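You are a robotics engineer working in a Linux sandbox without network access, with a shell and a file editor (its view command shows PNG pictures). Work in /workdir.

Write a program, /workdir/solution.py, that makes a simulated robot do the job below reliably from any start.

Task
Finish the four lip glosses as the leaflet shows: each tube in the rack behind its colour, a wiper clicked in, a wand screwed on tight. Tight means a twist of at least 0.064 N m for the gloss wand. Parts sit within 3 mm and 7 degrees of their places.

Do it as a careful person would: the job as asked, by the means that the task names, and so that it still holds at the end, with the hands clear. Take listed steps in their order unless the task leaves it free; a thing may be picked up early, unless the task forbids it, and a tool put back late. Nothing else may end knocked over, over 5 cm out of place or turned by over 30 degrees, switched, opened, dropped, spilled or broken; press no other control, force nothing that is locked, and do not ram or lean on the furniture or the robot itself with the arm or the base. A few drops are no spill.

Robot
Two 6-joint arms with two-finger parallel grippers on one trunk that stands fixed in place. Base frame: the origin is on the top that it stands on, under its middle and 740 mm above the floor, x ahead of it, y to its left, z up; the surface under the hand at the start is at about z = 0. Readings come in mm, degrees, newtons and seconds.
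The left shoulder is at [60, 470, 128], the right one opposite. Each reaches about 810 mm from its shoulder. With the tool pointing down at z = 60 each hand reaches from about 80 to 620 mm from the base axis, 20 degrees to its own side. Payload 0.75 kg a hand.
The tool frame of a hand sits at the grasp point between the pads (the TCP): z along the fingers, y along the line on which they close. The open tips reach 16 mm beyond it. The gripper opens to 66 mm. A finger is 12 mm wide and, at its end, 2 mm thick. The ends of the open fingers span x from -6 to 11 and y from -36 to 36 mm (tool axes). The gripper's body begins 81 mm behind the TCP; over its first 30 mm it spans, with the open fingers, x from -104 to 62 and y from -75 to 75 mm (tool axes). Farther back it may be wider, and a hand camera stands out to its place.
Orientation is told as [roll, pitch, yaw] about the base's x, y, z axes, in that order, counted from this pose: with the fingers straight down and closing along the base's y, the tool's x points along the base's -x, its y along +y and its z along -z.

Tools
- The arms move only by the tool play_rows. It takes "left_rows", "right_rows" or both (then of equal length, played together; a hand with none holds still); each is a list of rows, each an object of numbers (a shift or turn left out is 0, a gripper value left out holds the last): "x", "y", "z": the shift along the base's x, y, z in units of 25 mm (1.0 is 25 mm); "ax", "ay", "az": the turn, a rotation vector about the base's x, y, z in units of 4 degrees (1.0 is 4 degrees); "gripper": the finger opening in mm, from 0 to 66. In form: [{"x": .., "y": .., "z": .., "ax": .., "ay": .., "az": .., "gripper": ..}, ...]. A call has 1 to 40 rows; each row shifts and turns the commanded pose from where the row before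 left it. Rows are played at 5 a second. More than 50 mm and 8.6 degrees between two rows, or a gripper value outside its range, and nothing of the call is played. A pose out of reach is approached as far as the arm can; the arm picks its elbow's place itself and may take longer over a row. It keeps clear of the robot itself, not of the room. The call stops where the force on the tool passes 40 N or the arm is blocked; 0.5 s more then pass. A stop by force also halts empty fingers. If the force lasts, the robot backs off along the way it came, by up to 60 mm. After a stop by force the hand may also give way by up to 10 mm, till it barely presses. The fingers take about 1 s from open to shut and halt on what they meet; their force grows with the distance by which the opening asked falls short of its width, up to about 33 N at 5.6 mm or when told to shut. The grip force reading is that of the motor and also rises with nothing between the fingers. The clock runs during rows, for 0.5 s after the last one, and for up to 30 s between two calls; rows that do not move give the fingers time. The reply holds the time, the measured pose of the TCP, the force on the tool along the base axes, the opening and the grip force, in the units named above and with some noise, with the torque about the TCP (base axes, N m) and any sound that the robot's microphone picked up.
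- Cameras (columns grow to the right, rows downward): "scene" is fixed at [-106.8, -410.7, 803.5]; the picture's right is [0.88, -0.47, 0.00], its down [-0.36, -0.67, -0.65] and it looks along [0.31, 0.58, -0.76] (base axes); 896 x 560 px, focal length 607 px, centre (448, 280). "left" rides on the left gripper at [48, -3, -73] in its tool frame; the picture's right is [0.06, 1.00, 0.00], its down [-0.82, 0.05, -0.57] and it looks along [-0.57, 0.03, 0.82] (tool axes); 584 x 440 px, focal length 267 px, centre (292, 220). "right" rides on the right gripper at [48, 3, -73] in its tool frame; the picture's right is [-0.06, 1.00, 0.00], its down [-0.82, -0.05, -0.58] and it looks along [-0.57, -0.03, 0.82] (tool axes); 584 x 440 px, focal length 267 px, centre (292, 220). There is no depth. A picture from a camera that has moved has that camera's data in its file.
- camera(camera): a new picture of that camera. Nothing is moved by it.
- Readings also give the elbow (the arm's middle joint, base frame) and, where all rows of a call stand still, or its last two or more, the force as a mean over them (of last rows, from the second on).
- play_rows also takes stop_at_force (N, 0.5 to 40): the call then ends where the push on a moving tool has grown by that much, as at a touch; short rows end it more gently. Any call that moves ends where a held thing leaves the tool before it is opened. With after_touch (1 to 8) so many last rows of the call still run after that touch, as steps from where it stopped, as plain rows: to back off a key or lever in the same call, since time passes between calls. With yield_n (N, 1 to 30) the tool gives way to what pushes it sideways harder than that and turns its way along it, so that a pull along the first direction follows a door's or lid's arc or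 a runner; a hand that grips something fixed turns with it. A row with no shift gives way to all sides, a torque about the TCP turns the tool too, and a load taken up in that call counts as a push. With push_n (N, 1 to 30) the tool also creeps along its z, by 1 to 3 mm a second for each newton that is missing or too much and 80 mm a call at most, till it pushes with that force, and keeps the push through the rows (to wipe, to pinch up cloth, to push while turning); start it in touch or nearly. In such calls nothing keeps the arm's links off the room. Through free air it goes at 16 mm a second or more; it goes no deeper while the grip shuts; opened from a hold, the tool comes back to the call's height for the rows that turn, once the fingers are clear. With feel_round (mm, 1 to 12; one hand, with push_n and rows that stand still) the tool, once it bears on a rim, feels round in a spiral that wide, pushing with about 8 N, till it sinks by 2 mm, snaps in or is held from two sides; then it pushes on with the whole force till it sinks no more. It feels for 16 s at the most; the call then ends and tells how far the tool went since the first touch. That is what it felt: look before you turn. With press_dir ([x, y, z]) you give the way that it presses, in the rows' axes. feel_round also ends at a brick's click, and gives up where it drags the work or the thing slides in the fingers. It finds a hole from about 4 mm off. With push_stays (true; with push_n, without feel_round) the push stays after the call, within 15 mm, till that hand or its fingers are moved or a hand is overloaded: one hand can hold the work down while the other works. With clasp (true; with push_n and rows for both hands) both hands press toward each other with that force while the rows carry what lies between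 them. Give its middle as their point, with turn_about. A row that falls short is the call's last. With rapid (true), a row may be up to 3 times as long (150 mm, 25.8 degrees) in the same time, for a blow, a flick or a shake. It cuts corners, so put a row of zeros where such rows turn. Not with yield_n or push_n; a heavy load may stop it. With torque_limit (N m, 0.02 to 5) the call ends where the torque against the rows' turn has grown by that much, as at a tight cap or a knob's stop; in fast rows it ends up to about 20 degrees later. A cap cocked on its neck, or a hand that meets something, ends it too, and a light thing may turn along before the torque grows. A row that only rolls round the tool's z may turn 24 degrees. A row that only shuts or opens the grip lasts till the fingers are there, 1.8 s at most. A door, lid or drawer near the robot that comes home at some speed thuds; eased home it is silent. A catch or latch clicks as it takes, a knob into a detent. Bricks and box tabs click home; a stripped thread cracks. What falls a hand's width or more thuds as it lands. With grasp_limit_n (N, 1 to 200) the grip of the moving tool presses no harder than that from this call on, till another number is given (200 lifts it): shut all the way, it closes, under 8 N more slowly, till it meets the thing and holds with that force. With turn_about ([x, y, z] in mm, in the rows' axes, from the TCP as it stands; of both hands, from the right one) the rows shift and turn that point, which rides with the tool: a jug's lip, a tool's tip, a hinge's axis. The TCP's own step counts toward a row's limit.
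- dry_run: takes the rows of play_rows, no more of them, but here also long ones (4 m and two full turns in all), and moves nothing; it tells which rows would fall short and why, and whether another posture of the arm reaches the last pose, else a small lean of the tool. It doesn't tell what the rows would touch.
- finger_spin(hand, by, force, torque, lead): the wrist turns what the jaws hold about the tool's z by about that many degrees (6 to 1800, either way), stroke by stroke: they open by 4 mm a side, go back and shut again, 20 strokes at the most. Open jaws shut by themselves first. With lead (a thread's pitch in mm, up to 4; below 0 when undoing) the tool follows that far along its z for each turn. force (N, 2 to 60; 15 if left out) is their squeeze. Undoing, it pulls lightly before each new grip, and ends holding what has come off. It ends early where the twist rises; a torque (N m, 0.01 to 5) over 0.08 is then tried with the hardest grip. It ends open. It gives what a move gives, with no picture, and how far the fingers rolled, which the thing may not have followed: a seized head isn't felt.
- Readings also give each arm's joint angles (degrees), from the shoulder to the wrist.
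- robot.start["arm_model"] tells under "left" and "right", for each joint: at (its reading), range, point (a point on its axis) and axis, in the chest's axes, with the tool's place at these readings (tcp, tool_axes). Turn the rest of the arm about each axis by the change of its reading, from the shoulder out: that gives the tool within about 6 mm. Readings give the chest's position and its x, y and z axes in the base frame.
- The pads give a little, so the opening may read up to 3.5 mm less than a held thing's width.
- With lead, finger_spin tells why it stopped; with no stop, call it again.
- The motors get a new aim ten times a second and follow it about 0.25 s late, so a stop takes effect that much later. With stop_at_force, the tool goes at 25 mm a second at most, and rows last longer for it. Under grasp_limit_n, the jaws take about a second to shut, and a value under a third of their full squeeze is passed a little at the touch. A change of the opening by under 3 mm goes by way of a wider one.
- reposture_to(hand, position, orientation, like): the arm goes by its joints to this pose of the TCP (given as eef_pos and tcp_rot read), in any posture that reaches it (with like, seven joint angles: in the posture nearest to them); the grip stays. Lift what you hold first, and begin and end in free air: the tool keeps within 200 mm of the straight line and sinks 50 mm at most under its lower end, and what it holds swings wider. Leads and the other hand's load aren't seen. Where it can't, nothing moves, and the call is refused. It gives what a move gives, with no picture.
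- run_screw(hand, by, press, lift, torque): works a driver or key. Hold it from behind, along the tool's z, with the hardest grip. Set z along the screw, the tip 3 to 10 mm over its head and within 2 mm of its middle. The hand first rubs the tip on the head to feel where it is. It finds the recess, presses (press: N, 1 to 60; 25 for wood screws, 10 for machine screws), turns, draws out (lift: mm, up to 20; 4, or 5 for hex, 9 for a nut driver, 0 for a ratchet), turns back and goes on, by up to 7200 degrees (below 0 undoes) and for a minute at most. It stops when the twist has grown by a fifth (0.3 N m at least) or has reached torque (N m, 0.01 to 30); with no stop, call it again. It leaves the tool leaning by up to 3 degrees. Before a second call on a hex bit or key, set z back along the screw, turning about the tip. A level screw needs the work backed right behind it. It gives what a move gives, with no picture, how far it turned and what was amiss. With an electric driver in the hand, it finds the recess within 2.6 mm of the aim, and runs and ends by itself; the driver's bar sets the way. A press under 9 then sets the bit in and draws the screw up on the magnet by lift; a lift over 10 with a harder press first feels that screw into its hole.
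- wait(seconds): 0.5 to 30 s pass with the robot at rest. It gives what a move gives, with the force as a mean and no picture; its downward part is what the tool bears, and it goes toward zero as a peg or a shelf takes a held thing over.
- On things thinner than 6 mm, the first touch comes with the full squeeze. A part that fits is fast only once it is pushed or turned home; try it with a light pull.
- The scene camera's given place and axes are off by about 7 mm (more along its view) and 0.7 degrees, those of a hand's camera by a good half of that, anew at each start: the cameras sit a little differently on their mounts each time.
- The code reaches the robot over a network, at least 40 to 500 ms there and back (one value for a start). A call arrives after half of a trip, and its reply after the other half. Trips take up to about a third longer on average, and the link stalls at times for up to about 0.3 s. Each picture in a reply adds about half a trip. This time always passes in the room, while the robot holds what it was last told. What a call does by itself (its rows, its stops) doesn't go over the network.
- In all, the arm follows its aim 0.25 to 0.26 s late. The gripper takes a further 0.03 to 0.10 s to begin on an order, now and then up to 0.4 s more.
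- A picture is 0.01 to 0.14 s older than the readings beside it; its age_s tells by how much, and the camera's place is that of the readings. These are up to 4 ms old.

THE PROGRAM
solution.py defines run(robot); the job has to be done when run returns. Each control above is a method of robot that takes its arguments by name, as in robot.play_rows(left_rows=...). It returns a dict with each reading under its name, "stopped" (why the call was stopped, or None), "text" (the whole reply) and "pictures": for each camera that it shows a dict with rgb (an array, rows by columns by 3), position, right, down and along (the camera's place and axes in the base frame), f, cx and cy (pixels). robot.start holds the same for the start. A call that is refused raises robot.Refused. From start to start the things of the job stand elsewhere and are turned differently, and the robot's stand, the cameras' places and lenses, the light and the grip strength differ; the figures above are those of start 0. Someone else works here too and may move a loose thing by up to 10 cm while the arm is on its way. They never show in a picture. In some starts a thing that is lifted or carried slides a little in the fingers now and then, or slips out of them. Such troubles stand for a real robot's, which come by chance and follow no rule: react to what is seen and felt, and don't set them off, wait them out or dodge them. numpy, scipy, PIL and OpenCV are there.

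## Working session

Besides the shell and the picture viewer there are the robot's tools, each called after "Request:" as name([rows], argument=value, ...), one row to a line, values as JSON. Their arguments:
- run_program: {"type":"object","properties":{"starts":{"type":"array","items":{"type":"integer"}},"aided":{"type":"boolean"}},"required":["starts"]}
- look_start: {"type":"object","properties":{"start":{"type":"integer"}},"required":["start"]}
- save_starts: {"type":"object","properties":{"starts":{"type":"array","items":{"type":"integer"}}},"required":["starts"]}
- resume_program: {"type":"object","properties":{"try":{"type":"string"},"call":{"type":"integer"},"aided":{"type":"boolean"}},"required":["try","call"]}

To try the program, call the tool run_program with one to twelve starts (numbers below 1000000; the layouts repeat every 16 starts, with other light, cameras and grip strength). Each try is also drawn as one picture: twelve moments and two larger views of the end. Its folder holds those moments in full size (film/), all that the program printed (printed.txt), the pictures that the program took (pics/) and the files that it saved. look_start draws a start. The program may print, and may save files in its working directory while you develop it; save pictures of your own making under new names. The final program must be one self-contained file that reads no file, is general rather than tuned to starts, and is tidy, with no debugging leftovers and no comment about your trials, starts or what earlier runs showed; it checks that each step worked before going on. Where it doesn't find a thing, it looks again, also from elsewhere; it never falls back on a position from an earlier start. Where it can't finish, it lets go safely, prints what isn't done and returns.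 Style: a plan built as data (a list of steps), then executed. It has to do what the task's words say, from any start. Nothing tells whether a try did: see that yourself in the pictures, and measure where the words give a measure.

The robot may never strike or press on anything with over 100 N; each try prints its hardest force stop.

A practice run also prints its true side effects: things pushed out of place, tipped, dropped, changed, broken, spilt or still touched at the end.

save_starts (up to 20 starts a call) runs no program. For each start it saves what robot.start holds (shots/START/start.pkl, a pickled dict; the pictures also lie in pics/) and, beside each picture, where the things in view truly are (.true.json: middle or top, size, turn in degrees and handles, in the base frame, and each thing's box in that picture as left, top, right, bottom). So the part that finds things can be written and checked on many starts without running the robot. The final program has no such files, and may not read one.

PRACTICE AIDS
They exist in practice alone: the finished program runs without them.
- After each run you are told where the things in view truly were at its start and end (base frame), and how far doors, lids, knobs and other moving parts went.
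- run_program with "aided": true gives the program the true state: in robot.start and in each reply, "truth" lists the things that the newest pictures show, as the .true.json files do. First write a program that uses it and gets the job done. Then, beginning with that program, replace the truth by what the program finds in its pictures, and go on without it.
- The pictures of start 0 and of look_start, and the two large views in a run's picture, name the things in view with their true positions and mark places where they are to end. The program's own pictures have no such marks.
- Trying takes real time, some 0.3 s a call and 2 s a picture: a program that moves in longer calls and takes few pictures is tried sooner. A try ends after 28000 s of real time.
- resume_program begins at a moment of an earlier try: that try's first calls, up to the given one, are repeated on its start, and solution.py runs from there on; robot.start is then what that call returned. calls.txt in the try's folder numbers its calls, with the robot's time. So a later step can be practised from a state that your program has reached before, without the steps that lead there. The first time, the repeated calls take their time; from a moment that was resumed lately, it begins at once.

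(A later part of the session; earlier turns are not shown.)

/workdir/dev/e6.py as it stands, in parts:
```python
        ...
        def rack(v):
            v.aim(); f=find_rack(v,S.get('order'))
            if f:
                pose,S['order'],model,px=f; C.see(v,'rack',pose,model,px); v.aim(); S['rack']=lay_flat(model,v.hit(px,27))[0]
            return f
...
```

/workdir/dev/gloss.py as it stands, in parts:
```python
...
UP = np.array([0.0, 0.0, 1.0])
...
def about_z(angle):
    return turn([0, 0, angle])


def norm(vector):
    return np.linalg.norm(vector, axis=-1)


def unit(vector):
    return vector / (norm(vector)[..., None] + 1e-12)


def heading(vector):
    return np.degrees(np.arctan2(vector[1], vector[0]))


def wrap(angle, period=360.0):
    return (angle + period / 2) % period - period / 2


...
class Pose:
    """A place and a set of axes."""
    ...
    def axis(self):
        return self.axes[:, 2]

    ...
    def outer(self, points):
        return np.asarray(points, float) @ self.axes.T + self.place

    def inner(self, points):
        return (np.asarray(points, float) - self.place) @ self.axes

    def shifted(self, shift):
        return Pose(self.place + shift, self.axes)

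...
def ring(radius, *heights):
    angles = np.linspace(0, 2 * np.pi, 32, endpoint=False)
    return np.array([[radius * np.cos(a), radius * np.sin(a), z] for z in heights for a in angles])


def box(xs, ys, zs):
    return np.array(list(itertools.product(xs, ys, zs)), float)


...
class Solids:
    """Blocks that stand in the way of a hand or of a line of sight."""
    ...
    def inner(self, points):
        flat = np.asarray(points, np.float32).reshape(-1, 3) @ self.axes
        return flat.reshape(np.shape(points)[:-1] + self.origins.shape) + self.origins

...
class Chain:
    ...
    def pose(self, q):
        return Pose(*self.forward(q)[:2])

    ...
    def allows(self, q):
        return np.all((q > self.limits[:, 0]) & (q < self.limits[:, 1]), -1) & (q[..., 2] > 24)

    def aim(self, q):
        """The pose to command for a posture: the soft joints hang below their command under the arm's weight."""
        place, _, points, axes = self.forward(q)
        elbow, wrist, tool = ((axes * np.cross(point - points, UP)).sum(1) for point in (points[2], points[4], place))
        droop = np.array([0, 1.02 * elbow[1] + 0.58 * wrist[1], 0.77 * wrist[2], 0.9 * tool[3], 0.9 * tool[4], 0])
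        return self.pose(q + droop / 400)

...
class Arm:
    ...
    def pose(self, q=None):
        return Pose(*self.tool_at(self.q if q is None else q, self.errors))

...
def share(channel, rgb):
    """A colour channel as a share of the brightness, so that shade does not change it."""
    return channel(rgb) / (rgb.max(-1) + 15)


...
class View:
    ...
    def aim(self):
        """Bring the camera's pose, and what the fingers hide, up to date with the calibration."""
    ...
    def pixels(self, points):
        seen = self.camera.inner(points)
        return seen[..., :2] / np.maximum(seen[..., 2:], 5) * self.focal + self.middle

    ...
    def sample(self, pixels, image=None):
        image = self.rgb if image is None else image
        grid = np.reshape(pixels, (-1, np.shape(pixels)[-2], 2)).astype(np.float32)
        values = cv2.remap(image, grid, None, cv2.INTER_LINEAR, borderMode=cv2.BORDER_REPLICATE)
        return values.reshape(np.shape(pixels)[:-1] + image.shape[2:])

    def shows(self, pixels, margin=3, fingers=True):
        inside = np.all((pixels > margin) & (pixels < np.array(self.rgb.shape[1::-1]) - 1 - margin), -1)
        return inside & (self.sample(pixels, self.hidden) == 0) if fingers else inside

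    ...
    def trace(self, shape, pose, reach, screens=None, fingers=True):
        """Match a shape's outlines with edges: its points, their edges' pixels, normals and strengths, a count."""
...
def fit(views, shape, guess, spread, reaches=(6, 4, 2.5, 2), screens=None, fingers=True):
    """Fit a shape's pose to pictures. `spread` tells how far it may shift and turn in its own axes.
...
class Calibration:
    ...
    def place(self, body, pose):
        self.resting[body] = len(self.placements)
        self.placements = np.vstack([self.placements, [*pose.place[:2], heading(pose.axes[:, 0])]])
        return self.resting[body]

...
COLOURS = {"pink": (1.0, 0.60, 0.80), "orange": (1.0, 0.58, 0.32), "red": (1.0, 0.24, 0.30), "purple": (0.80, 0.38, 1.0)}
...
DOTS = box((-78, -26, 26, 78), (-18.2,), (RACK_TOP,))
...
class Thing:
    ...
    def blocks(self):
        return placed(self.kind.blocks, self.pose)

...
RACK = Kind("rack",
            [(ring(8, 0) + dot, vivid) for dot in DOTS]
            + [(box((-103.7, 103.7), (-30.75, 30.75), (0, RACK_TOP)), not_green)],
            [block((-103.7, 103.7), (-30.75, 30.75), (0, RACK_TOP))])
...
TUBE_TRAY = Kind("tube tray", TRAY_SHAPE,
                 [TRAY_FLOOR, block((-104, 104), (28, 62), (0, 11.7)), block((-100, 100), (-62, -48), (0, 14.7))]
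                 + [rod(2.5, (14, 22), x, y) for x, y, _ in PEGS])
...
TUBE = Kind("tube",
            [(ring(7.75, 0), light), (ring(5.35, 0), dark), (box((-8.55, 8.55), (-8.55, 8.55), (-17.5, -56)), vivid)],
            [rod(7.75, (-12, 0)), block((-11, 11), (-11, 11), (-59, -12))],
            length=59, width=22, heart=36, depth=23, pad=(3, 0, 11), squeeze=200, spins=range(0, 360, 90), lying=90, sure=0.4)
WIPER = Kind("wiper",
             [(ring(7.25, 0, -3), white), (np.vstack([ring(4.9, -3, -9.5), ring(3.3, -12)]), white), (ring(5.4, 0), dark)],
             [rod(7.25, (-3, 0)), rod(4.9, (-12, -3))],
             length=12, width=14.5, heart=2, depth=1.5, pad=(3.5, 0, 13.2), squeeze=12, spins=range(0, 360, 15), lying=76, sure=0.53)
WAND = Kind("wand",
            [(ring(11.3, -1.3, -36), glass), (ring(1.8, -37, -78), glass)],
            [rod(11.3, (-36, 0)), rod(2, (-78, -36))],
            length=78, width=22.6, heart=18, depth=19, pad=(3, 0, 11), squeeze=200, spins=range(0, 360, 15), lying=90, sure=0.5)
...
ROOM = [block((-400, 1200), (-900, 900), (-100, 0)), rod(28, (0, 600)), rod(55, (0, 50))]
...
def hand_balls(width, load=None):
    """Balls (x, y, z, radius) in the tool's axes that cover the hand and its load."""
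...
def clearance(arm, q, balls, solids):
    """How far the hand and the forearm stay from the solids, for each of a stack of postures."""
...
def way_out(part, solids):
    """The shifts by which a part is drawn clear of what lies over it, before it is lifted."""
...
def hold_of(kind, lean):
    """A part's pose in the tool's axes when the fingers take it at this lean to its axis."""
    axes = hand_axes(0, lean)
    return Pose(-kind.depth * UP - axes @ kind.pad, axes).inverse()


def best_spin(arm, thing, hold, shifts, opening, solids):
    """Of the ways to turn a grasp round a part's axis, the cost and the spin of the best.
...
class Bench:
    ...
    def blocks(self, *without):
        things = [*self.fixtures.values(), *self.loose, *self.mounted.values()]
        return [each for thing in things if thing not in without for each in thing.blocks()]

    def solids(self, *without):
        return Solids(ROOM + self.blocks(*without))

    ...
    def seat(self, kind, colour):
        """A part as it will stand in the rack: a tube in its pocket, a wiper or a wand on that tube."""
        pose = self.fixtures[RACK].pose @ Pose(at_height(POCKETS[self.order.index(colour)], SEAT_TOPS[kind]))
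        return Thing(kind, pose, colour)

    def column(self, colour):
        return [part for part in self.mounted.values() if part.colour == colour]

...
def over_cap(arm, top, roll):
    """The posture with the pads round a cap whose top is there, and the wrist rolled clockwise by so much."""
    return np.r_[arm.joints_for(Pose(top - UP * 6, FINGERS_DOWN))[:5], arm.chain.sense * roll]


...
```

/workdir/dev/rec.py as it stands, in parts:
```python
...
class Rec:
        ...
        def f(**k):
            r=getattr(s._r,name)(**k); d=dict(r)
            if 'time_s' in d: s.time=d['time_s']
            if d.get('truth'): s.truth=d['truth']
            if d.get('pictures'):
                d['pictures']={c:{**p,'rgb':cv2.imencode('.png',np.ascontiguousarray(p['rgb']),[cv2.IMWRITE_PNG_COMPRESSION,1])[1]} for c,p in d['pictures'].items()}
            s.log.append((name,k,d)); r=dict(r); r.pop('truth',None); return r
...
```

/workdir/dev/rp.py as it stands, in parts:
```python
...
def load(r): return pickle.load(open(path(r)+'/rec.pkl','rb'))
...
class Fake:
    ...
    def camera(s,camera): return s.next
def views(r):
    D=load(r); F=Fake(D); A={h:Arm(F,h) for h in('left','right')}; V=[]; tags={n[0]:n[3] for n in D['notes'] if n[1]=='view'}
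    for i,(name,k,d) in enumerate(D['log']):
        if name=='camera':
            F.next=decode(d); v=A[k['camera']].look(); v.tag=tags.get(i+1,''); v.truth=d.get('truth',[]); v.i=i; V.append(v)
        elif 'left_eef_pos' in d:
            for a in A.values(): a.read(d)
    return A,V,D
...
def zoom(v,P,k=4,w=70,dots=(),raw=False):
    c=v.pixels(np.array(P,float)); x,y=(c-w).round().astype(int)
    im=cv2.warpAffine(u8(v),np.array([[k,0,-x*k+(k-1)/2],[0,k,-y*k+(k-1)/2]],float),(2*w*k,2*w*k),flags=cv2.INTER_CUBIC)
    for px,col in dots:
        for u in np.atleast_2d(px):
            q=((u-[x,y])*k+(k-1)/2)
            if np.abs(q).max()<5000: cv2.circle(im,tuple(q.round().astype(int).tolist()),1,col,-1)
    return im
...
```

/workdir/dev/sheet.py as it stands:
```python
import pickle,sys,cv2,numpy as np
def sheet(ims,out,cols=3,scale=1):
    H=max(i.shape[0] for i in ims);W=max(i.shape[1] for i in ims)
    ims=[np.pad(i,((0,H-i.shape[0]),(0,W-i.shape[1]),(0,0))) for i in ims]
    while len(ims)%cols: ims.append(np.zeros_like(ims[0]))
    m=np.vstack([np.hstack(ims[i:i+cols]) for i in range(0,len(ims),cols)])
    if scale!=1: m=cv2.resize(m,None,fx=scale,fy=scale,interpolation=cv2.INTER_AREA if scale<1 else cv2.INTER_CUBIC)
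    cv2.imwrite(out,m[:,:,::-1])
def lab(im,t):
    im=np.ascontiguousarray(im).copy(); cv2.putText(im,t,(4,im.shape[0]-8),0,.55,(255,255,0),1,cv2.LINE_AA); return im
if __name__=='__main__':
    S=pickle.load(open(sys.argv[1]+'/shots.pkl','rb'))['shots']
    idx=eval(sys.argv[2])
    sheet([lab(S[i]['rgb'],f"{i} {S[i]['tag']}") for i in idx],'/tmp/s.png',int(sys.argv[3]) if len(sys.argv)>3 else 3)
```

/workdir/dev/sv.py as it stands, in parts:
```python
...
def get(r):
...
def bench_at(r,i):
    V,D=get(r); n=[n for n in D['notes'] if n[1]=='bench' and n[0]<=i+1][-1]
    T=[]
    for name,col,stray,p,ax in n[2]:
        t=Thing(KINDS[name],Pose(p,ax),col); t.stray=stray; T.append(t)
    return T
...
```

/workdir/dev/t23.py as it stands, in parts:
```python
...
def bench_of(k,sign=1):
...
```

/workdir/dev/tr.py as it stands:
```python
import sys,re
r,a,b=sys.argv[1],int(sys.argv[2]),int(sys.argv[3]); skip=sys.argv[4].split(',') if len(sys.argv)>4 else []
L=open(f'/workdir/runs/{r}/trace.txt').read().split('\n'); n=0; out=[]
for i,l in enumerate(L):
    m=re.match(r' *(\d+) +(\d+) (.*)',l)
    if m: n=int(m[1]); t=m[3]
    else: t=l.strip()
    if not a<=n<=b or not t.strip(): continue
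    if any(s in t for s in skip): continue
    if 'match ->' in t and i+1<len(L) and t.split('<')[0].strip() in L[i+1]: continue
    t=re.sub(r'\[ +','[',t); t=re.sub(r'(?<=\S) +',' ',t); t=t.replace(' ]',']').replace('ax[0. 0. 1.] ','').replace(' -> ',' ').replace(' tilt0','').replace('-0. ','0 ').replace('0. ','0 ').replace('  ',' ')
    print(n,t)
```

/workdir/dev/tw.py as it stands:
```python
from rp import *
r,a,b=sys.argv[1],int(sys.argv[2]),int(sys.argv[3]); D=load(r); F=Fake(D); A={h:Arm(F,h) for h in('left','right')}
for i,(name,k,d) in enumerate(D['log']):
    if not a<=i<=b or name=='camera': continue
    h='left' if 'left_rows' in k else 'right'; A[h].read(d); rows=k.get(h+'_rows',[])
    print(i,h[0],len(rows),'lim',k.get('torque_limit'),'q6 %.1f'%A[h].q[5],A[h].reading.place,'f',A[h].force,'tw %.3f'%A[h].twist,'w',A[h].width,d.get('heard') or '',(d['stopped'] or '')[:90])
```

View /tmp/s.png

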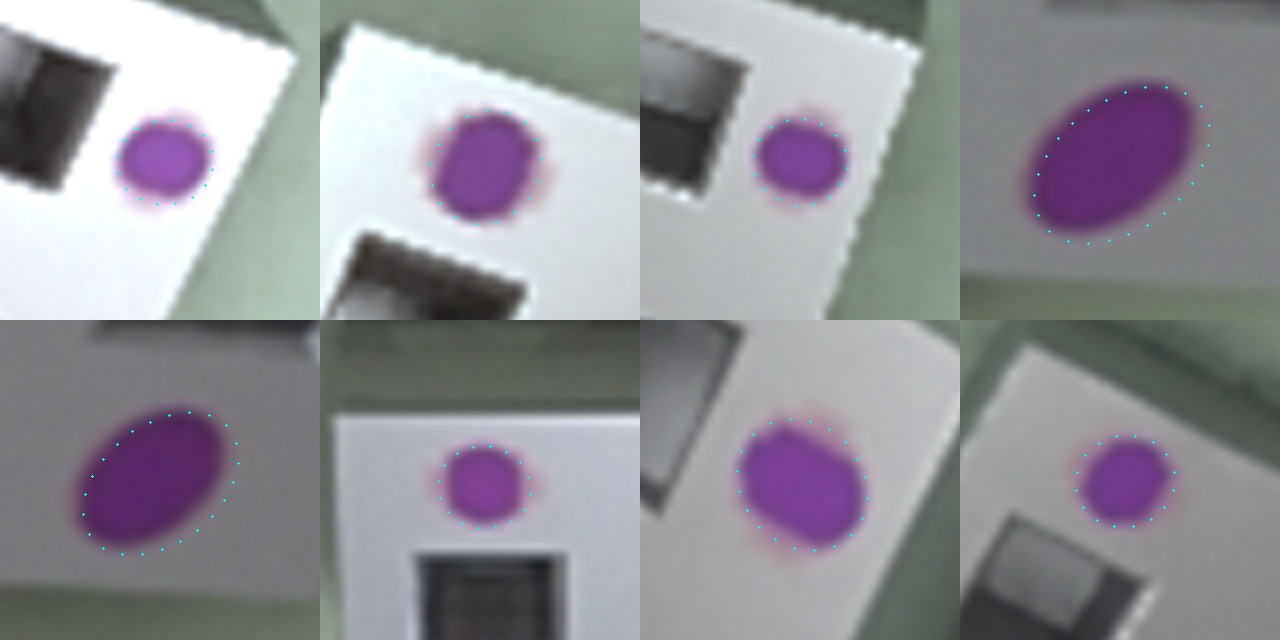

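```bash
cd /workdir/dev; cat > t37.py <<'EOF'
from sv import *
R=collections.defaultdict(list); Q=collections.defaultdict(list); rng=np.random.default_rng(0)
for r in ('018_start2','018_start4','018_start9','018_start15'):
    V,D=get(r); n0=[n for n in D['notes'] if n[1]=='bench'][0]
    for i,v in list(V.items())[::2]:
        T=bench_at(r,max(i,n0[0])); rack=[t for t in T if t.kind is RACK][0]
        if i<n0[0]: v.arm.errors=n0[3][v.arm.name=='right']; v.aim()
        for c,d in zip(COLOURS,rack.pose.outer(DOTS)):
            if i<250 and v.shows(v.pixels(d+ring(11,0)),3).all() and unit(v.camera.place-d)[2]>.5:
                s=v.sample(v.pixels(d+ring(4,0)))
                if s.std(0).max()>12 or s.max()<60: continue
                R[c].append([fit([v],[(ring(rad,0),ch)],Pose(d),[2,2,.1,0,0,0],(4,3,2))[1] for ch in (vivid,glass) for rad in (7.5,7.75,8,8.2)])
        if i>n0[0] and v.matches and norm(v.tool.place[:2]-rack.pose.place[:2])<130:
            off=rack.pose.place-np.array([[t['centre'] for t in w.truth if 'rack' in t['name']] for w in V.values() if any('rack' in t['name'] for t in w.truth)][0][0])*[1,1,0]
            B=[b for t in v.truth for K in (TUBE,WAND) if K.name in t['name'] and 'tray' not in t['name'] and t['tilt']<10 for b in Thing(K,Pose(np.array(t['centre'])+off+UP*K.length/2,about_z(t['yaw']))).blocks()]
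            scr=Solids(ROOM+B)
            for name,ch,rad in (('old',(vivid,not_green),8),('glass',(glass,glass),7.9)):
                sh=[(ring(rad,0)+d,ch[0]) for d in DOTS]+[(box((-103.7,103.7),(-30.75,30.75),(0,27)),ch[1])]
                sh=[(a,(lambda f:lambda x:f(x))(b)) for a,b in sh[:4]]+sh[4:]
                p,s=fit([v],sh,rack.pose,[3,3,1.5,.3,.3,1.5],(8,5,3,2),scr); cnt=v.trace(sh,p,2,scr)[4]
                g=rack.pose.shifted(about_z(rng.uniform(0,360))[0]*rng.uniform(20,100)); p2,s2=fit([v],sh,g,[3,3,1.5,.3,.3,1.5],(8,5,3,2),scr)
                if cnt>40: Q[name].append((s,s2,p.place[2]))
for c in R: print(c,np.mean(R[c],0),np.min(R[c],0))
for n in Q: print(n,len(Q[n]),np.percentile(Q[n],[0,2,10,50,90,98,100],axis=0).T)
EOF
time python t37.py
```

```text
orange [0.83 0.95 0.98 0.91 0.81 0.92 0.94 0.88] [0.55 0.82 0.92 0.81 0.49 0.72 0.79 0.74]
red [0.95 0.94 0.85 0.73 0.9  0.9  0.82 0.72] [0.77 0.78 0.67 0.55 0.64 0.55 0.49 0.4 ]
purple [0.89 0.84 0.72 0.6  0.9  0.93 0.88 0.78] [0.73 0.6  0.46 0.4  0.53 0.68 0.62 0.48]
pink [0.79 0.92 0.95 0.9  0.75 0.8  0.81 0.78] [0. 0. 0. 0. 0. 0. 0. 0.]
old 106 [[ 0.29  0.35  0.47  0.64  0.74  0.81  0.83]
 [ 0.    0.    0.    0.01  0.09  0.17  0.67]
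 [-2.05 -1.67 -1.27 -0.77 -0.28 -0.04  0.41]]
glass 106 [[ 0.67  0.71  0.76  0.89  0.95  0.98  0.99]
 [ 0.    0.    0.01  0.1   0.22  0.32  0.44]
 [-2.84 -2.29 -1.74 -1.08 -0.67 -0.41 -0.17]]
real	0m54.962s
user	0m51.088s
sys	0m4.041s
```

```bash
cd /workdir/dev; cat > t38.py <<'EOF'
from t23 import *
B=bench_of(1); 
for k,t in B.fixtures.items(): print(k.name,t.pose.place,heading(t.pose.axes[:,0]).round())
for p in B.loose:
    if p.stray: print(p.kind.name,p.pose.place,p.pose.axis, B.fixtures[TUBE_TRAY].pose.inner(p.pose.place),p.pose.axis@B.fixtures[TUBE_TRAY].pose.axes)
for c in COLOURS:
    for K in (TUBE,WIPER,WAND): B.mounted[K,c]=B.seat(K,c)
for c in list(COLOURS)[:2]:
  w=B.mounted[WAND,c]; print(w.pose.place)
  for arm in B.arms:
    rolls=np.arange(-140,141,10); q=np.array([over_cap(arm,w.pose.place-UP*5,r) for r in rolls])
    print(arm.name,arm.chain.allows(q).all(),clearance(arm,q,hand_balls(32),B.solids(*B.column(c))).round())
for p in B.loose:
  if p.stray:
    so=B.solids(p); sh=way_out(p,so); print(p.kind.name,sh)
    for arm in B.arms:
        print(arm.name,[(L,round(best_spin(arm,p,hold_of(p.kind,L),sh,p.kind.width+6,so)[0],1)) for L in (30,40,50,60,75,90,105,120,-30,-45,-60,-75,-90,-105)])
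EOF
python t38.py 2>&1 | sed 's/np.float64//g'
```

```text
rack [197.  56.   0.] 28.0
leaflet [425.51  65.32   0.  ] 1.0
wand tray [ 245. -195.    0.] -90.0
tube tray [256. 346.   0.] -96.0
wiper [187.32 414.6   12.85] [-0.95  0.1   0.31] [-61.04 -75.47  12.85] [-0.   -0.95  0.31]
wand [120.1  -31.72  12.  ] [-1.   -0.07  0.  ] [389.86 -95.68  12.  ] [ 0.17 -0.98  0.  ]
wiper [174. 253.  17.] [0. 0. 1.] [101.06 -71.83  17.  ] [0. 0. 1.]
[124.    27.15  96.  ]
left True [  0.   9.  21.  20.  23.  23.  20.  15.  10.   1.  -0.   7.   9.   9.   7.   7.   8.  -1. -13. -32. -20. -11.  -8.  -8. -12. -20. -31. -16.  -4.]
right True [-24. -17. -11.  -9. -11. -16. -23. -26. -10.   4.   9.   9.   8.   7.   9.   4.  -1.   4.  16.  20.  21.  23.  21.  17.  12.   5.  -1.   3.   9.]
[169.91  51.56  96.  ]
left True [15. 20. 23. 27. 28. 24. 21. 17. 12.  8.  7.  7.  9.  9.  8.  7.  7. 10. 15. 19. 22. 27. 28. 24. 21. 17. 12.  8.  7.]
right True [25. 29. 25. 22. 19. 13.  9.  7.  7.  9.  9.  9.  7.  7.  9. 13. 19. 22. 25. 29. 25. 22. 19. 13.  9.  7.  7.  9.  9.]
wiper [array([0., 0., 0.])]
left [(30, (inf)), (40, (inf)), (50, (inf)), (60, (inf)), (75, (36.1)), (90, (6.8)), (105, (inf)), (120, (inf)), (-30, (inf)), (-45, (inf)), (-60, (inf)), (-75, (3.1)), (-90, (5.3)), (-105, (inf))]
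right [(30, (inf)), (40, (inf)), (50, (inf)), (60, (inf)), (75, (inf)), (90, (inf)), (105, (inf)), (120, (inf)), (-30, (inf)), (-45, (inf)), (-60, (inf)), (-75, (inf)), (-90, (inf)), (-105, (inf))]
wand [array([0., 0., 0.])]
left [(30, (inf)), (40, (inf)), (50, (inf)), (60, (inf)), (75, (inf)), (90, (inf)), (105, (inf)), (120, (inf)), (-30, (inf)), (-45, (inf)), (-60, (inf)), (-75, (inf)), (-90, (inf)), (-105, (inf))]
right [(30, (inf)), (40, (inf)), (50, (inf)), (60, (inf)), (75, (inf)), (90, (18.8)), (105, (inf)), (120, (inf)), (-30, (inf)), (-45, (inf)), (-60, (inf)), (-75, (46.1)), (-90, (inf)), (-105, (inf))]
wiper [array([0., 0., 0.])]
left [(30, (3.1)), (40, (3.4)), (50, (3.7)), (60, (inf)), (75, (inf)), (90, inf), (105, inf), (120, inf), (-30, (2.8)), (-45, (3.4)), (-60, (inf)), (-75, (inf)), (-90, inf), (-105, inf)]
right [(30, (inf)), (40, (inf)), (50, (8.0)), (60, (inf)), (75, (inf)), (90, inf), (105, inf), (120, inf), (-30, (inf)), (-45, (inf)), (-60, (inf)), (-75, (inf)), (-90, inf), (-105, inf)]
```

```bash
cd /workdir/dev; cat > t39.py <<'EOF'
from rp import *
import t21
A,V,D=views('012_start1'); ims=[]
for name,c in (('wiper',(193,414,12)),('wand',(165,-28,11))):
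    W=sorted([v for v in V if v.shows(v.pixels(np.array(c,float)+ring(20,0)),5).all()],key=lambda v:norm(v.camera.place-c))[:4]
    ims+=[zoom(v,c,3,70) for v in W]
cv2.imwrite('/tmp/s.png',np.vstack([np.hstack(ims[:4]),np.hstack(ims[4:])])[...,::-1])
EOF
sed -i '/import t21/d' t39.py; python t39.py
```

```text
(no output)
```

View /tmp/s.png

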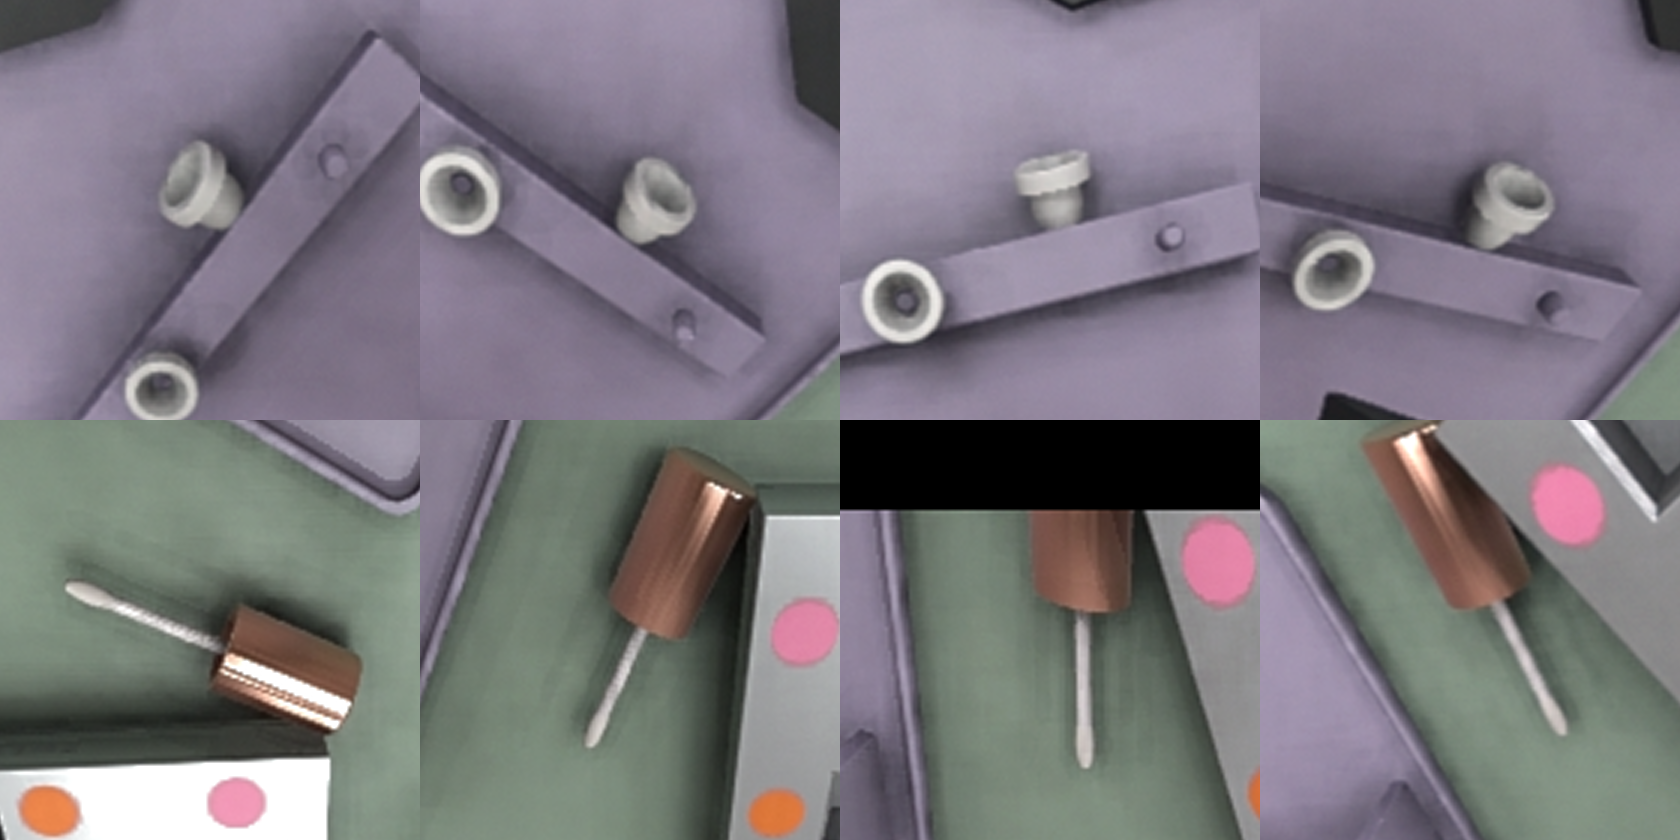

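```bash
cd /workdir/dev; python tr.py 018_start15 318 352 'check_load,see_rack' | cut -c1-170 | grep -v '^[0-9]* [<\[]' | tail -14;  python tr.py 018_start15 500 563 'check_load,see_rack' | cut -c1-170 | grep -v '^[0-9]* [<\[]' | tail -32; python tw.py 018_start15 552 562; grep -n "plan_carry" ../runs/018_start15/trace.txt | sed 's/<.*>//' | cut -c1-100
```

```text
340  plan_carry cost 5.4 left <tube purple [331.6 331.5 62.4] err[-11.4 2.5 -2.1]> lean 10 spin 180 n1 open 33
340  take cost 5.4 left <tube purple [331.6 331.5 62.4] err[-11.4 2.5 -2.1]> lean 10 spin 180 n1 open 33
342   match view341 <tube [332.2 331.5 62.6] err[-10.8 2.5 -1.9]> 0.51
344   match view343 <tube [332. 331. 62.6] err[-11. 2. -1.9]> 0.32
344   settle [-0.6 -0.8 0.2 -0.1 -0.3 -0.3]
347   settle [0.5 -0.5 0.3 0 0.3 -0.]
348   grip (0, 200): 20.8
349  take P[331.2 332.5 50.5][0.01 0.17 -0.98]
349  put left purple
351     match view350 <tube [199.2 -98.4 174.8] ax[0.04 -0.06 1.] err[-6.1 3.3 -1.7] tilt1> 0.29
351   find_seat 270
351   aim_at_mouth RAISED Trouble('the left arm does not reach [257. -89. 111.]')
351  put RAISED Trouble('the left arm does not reach [257. -89. 111.]')
351  put_back cost 5.4 left <tube purple [332. 331. 62.6] err[-9. 57. -1.9]> lean 10 spin 180 n1 open 33 P[331.2 332.5 50.5][0.01 0.17 -0.98]
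500  take P[232.1 337. 39.7][0.15 -0.1 -0.98]
500  put left purple
502     match view501 <wiper [244.6 -76.8 129.2] ax[-0.02 0.06 1.] err[-7.3 3.9 0.2] tilt6> 0.59
502   find_seat 300
504     match view503 <wiper [299.9 -55.9 96.9] ax[0.01 -0.02 1.] err[-7.1 4.2 -0.1] tilt2> 0.55
504    match view503 <tube [280.4 -60.3 63.5] ax[-0.01 0.01 1.] err[-6.4 2.4 -1.]> 0.51
504   aim_at_mouth P[280.4 -60.3 74.8][0 0 1.]
514   settle [-0.2 1.6 -0.2 -0.3 0.2 0.2]
515   let_in -3.23
519     match view518 <wiper [300.8 -49.8 92.] ax[-0.05 0.09 0.99] err[-8.9 5.7 3.1] tilt12> 0.62
519    match view518 <tube [280.8 -60.1 63.5] ax[-0.01 0.01 1.] err[-7. 2.5 -1.]> 0.52
519   aim_at_mouth P[280.8 -60.1 75.][0 0 1.]
528   settle [-0.3 -0.6 -0.6 0 0.4 -0.1]
529   let_in -3.37
533     match view532 <wiper [260.6 -22.1 90.] ax[-0.01 0.02 1.] err[-9.3 4.8 3.] tilt9> 0.79
533    match view532 <tube [279.5 -59. 64.2] err[-8.5 3.9 -0.3]> 0.27
533   aim_at_mouth P[279.5 -59. 75.5][0 0 1.]
542   settle [0.1 -0.8 -2.5 -0.1 0 0.1]
543   let_in -1.32
547     match view546 <wiper [260.5 -19.6 94.4] ax[-0.06 0.12 0.99] err[-8.1 3.6 0.4] tilt13> 0.75
547    match view546 <tube [279.9 -58.7 64.1] err[-8.1 4.2 -0.4]> 0.27
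547   aim_at_mouth P[279.9 -58.7 75.5][0 0 1.]
547  put RAISED Trouble('the left arm does not reach that far')
547  put_back cost 4.6 left <wiper [231.2 337.6 27.5] err[-13.8 -50.4 0.5]> lean 10 spin 60 n1 open 26 P[232.1 337. 39.7][0.15 -0.1 -0.98]
558   settle [0.7 -0.3 0.4 -0.3 -0.1 0.1]
560   let_in 9.80
560  release left
561   grip (24.5,): 23.8
562 mount RAISED Trouble('the left arm does not reach that far')
562 survey 
552 l 3 lim None q6 4.2 [243.  321.9  44. ] f [ 1.5 -0.4  9.2] tw -0.009 w 14.0  
553 l 3 lim None q6 4.2 [242.6 322.7  43.4] f [0.6 0.5 6.2] tw 0.067 w 13.9  
554 l 3 lim None q6 4.3 [241.4 323.5  43. ] f [0.9 1.1 3.6] tw 0.053 w 13.9  
555 l 3 lim None q6 4.2 [240.  322.8  43. ] f [-0.6 -0.9  2.3] tw -0.055 w 13.9  
556 l 3 lim None q6 4.5 [241.1 323.2  42.8] f [ 1.4 -0.2 -0.2] tw 0.019 w 13.9  
557 l 3 lim None q6 4.3 [241.2 323.2  42.9] f [ 1.6 -2.9  0.6] tw -0.058 w 13.9  
558 l 4 lim None q6 4.0 [241.1 323.3  38.6] f [ 0.1 -1.4  4.4] tw -0.067 w 13.9  
559 l 4 lim None q6 4.6 [242.4 322.4  33.4] f [-0.6  0.2  9.9] tw 0.033 w 14.0  
560 l 2 lim None q6 4.3 [242.7 323.8  32.4] f [0.2 0.8 5.3] tw 0.029 w 23.8  
561 l 12 lim None q6 4.3 [240.  323.  130.6] f [ 0.6  1.2 -5. ] tw -0.003 w 24.0  
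562 l 13 lim None q6 -52.8 [262.2 358.2 266.8] f [-2.9  5.3 -5.1] tw -0.065 w 66.1  
22:  44    106   plan_carry -> cost 3.1 left  lean 0 spin 0 n1 open 33
84: 106    226   plan_carry -> cost 3.1 left  lean 0 spin 0 n1 open 33
110: 134    293   plan_carry -> cost 3.1 left  lean 0 spin 0 n1 open 33
136: 162    359   plan_carry -> cost 3.1 left  lean 0 spin 0 n1 open 33
198: 221    477   plan_carry -> cost 3.6 left  lean 0 spin 0 n1 open 33
224: 249    544   plan_carry -> cost 3.7 left  lean 0 spin 0 n1 open 33
277: 304    641   plan_carry -> cost 4.5 left  lean 10 spin 0 n1 open 33
303: 340    699   plan_carry -> cost 5.4 left  lean 10 spin 180 n1 open 33
344: 390    813   plan_carry -> cost 5.4 left  lean 10 spin 180 n1 open 33
377: 434    897   plan_carry -> cost 2.9 left  lean 0 spin 0 n1 open 26
403: 462    945   plan_carry -> cost 3.7 left  lean 0 spin 0 n1 open 26
430: 489    991   plan_carry -> cost 4.6 left  lean 10 spin 60 n1 open 26
496: 587   1165   plan_carry -> cost 4.6 left  lean 10 spin 15 n1 open 26
535: 639   1261   plan_carry -> cost 1.9 right  lean 0 spin 135 n1 open 34
560: 666   1304   plan_carry -> cost 2.0 right  lean 0 spin 135 n1 open 34
586: 699   1355   plan_carry -> cost 2.1 right  lean 0 spin 120 n1 open 34
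```

```bash
cd /workdir/dev; cat > t40.py <<'EOF'
from rp import *
import re
for r in sys.argv[1:]:
    D=load(r); H=collections.Counter(str(d.get('heard')) for _,_,d in D['log'] if d.get('heard')); print(r,dict(H))
    W={}
    for i,(n,k,d) in enumerate(D['log']):
        for t in d.get('truth') or []:
            if t['name']=='gloss wand' and t['tilt']<4 and 50<t['centre'][2]<60:
                key=next((p for p in W if norm(np.array(p)-t['centre'][:2])<8),tuple(t['centre'][:2])); W.setdefault(key,[]).append((t['centre'][2],t['yaw']))
    for p,L in W.items():
        hi=[y for z,y in L if z>55]; lo=[y for z,y in L if z<53]
        if hi and L[-1][0]<53: print('  ',p,'set',hi[-1],'end',lo[-1],'diff',wrap(lo[-1]-hi[-1]))
EOF
python t40.py 018_start{2,4,9,15}
cat > t41.py <<'EOF'
from sv import *
for r in ('018_start2','018_start4','018_start9','018_start15'):
    V,D=get(r); n0=[n for n in D['notes'] if n[1]=='bench'][0]; T=bench_at(r,n0[0]); X=collections.defaultdict(list)
    for i,v in V.items():
        if i>26: break
        v.arm.errors=n0[3][v.arm.name=='right']; v.aim()
        for t in T:
            if t.kind is TUBE: P=t.pose.outer(np.outer(np.linspace(14,48,12),-UP)); nm=t.colour
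            elif t.kind is TUBE_TRAY: P=t.pose.outer(box(np.linspace(-100,100,9),(-90,-10,90),(5,))); nm='tray'
            elif t.kind is WAND: P=t.pose.outer(np.outer(np.linspace(2,34,12),-UP)); nm='wand'
            else: continue
            px=v.pixels(P); ok=v.shows(px)
            if ok.any() and norm(v.camera.place-t.pose.place)<420: X[nm]+=list(share(vivid,v.sample(px))[ok])
    print(r,{k:np.percentile(x,[10,50,75,95]).round(2).tolist() for k,x in X.items()})
EOF
python t41.py
```

```text
018_start2 {'snap': 4, 'pop': 1}
   (319.0, 2.0) set 2.0 end -81.0 diff -83.0
   (273.0, 26.0) set -97.0 end -180.0 diff -83.0
   (228.0, 50.0) set -11.0 end 106.0 diff 117.0
   (181.0, 74.0) set 173.0 end 90.0 diff -83.0
018_start4 {'snap': 4}
   (424.0, 95.0) set -67.0 end 129.0 diff -164.0
   (375.0, 112.0) set 88.0 end -155.0 diff 117.0
   (326.0, 130.0) set -73.0 end -155.0 diff -82.0
018_start9 {'snap': 2}
   (314.0, 39.0) set -167.0 end 108.0 diff -85.0
   (294.0, -10.0) set -152.0 end 126.0 diff -82.0
018_start15 {'snap': 3}
   (184.0, -57.0) set 53.0 end 54.0 diff 1.0
   (235.0, -60.0) set 22.0 end 39.0 diff 17.0
   (288.0, -62.0) set -143.0 end 55.0 diff -162.0
018_start2 {'tray': [0.1, 0.11, 0.11, 0.12], 'pink': [0.06, 0.22, 0.31, 0.37], 'orange': [0.08, 0.36, 0.41, 0.44], 'red': [0.06, 0.4, 0.46, 0.58], 'purple': [0.05, 0.22, 0.3, 0.42], 'wand': [-0.0, 0.25, 0.27, 0.3]}
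018_start4 {'tray': [0.09, 0.1, 0.11, 0.11], 'orange': [0.06, 0.36, 0.38, 0.42], 'purple': [0.04, 0.32, 0.35, 0.46], 'pink': [0.07, 0.36, 0.4, 0.42], 'red': [0.05, 0.42, 0.54, 0.65], 'wand': [0.01, 0.24, 0.27, 0.31]}
018_start9 {'tray': [0.11, 0.12, 0.13, 0.13], 'pink': [0.06, 0.23, 0.34, 0.38], 'orange': [0.06, 0.35, 0.41, 0.45], 'red': [0.06, 0.49, 0.58, 0.61], 'purple': [0.04, 0.22, 0.32, 0.42], 'wand': [0.02, 0.25, 0.27, 0.3]}
018_start15 {'tray': [0.09, 0.13, 0.14, 0.15], 'pink': [0.07, 0.22, 0.32, 0.38], 'orange': [0.08, 0.31, 0.4, 0.42], 'red': [0.05, 0.2, 0.37, 0.53], 'purple': [0.05, 0.28, 0.33, 0.43], 'wand': [0.05, 0.24, 0.27, 0.33]}
```

```bash
cd /workdir; ls; wc -l src/*; ls dev runs | head -150
```

```text
dev
pics
runs
shots
solution.py
src
start0
  160 src/10_base.py
  220 src/20_arm.py
  182 src/30_view.py
  121 src/40_calibration.py
   79 src/45_things.py
  199 src/50_find.py
  112 src/60_room.py
  230 src/70_bench.py
  247 src/80_carry.py
   93 src/85_finish.py
   45 src/90_plan.py
 1688 total
dev:
__pycache__
a.py
build.py
crop.py
e1.py
e2.py
e3.py
e4.py
e5.py
e6.py
geo.py
gloss.py
kin.py
lay.py
lib0.py
rack0.py
rec.py
rp.py
sheet.py
sv.py
t1.py
t10.py
t11.py
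t12.py
t13.py
t14.py
t15.py
t16.py
t17.py
t18.py
t2.py
t20.py
t21.py
t22.py
t23.py
t3.py
t30.py
t31.py
t32.py
t33.py
t34.py
t35.py
t36.py
t37.py
t38.py
t39.py
t4.py
t40.py
t41.py
t5.py
t6.py
t7.py
t8.py
t9.py
tr.py
trace.py
tw.py
vw.py

runs:
002_start1
003_start0
004_start0
005_start3
005_start7
006_start3
006_start7
007_start3
008_start3
009_start15
010_start3
011_start3
011_start8
012_start0
012_start1
012_start11
012_start12
012_start14
012_start2
012_start4
012_start7
013_start11
013_start14
014_start11
014_start14
015_start11
016_start11
016_start27
016_start43
017_start11
017_start27
018_start15
018_start2
018_start4
018_start9
```

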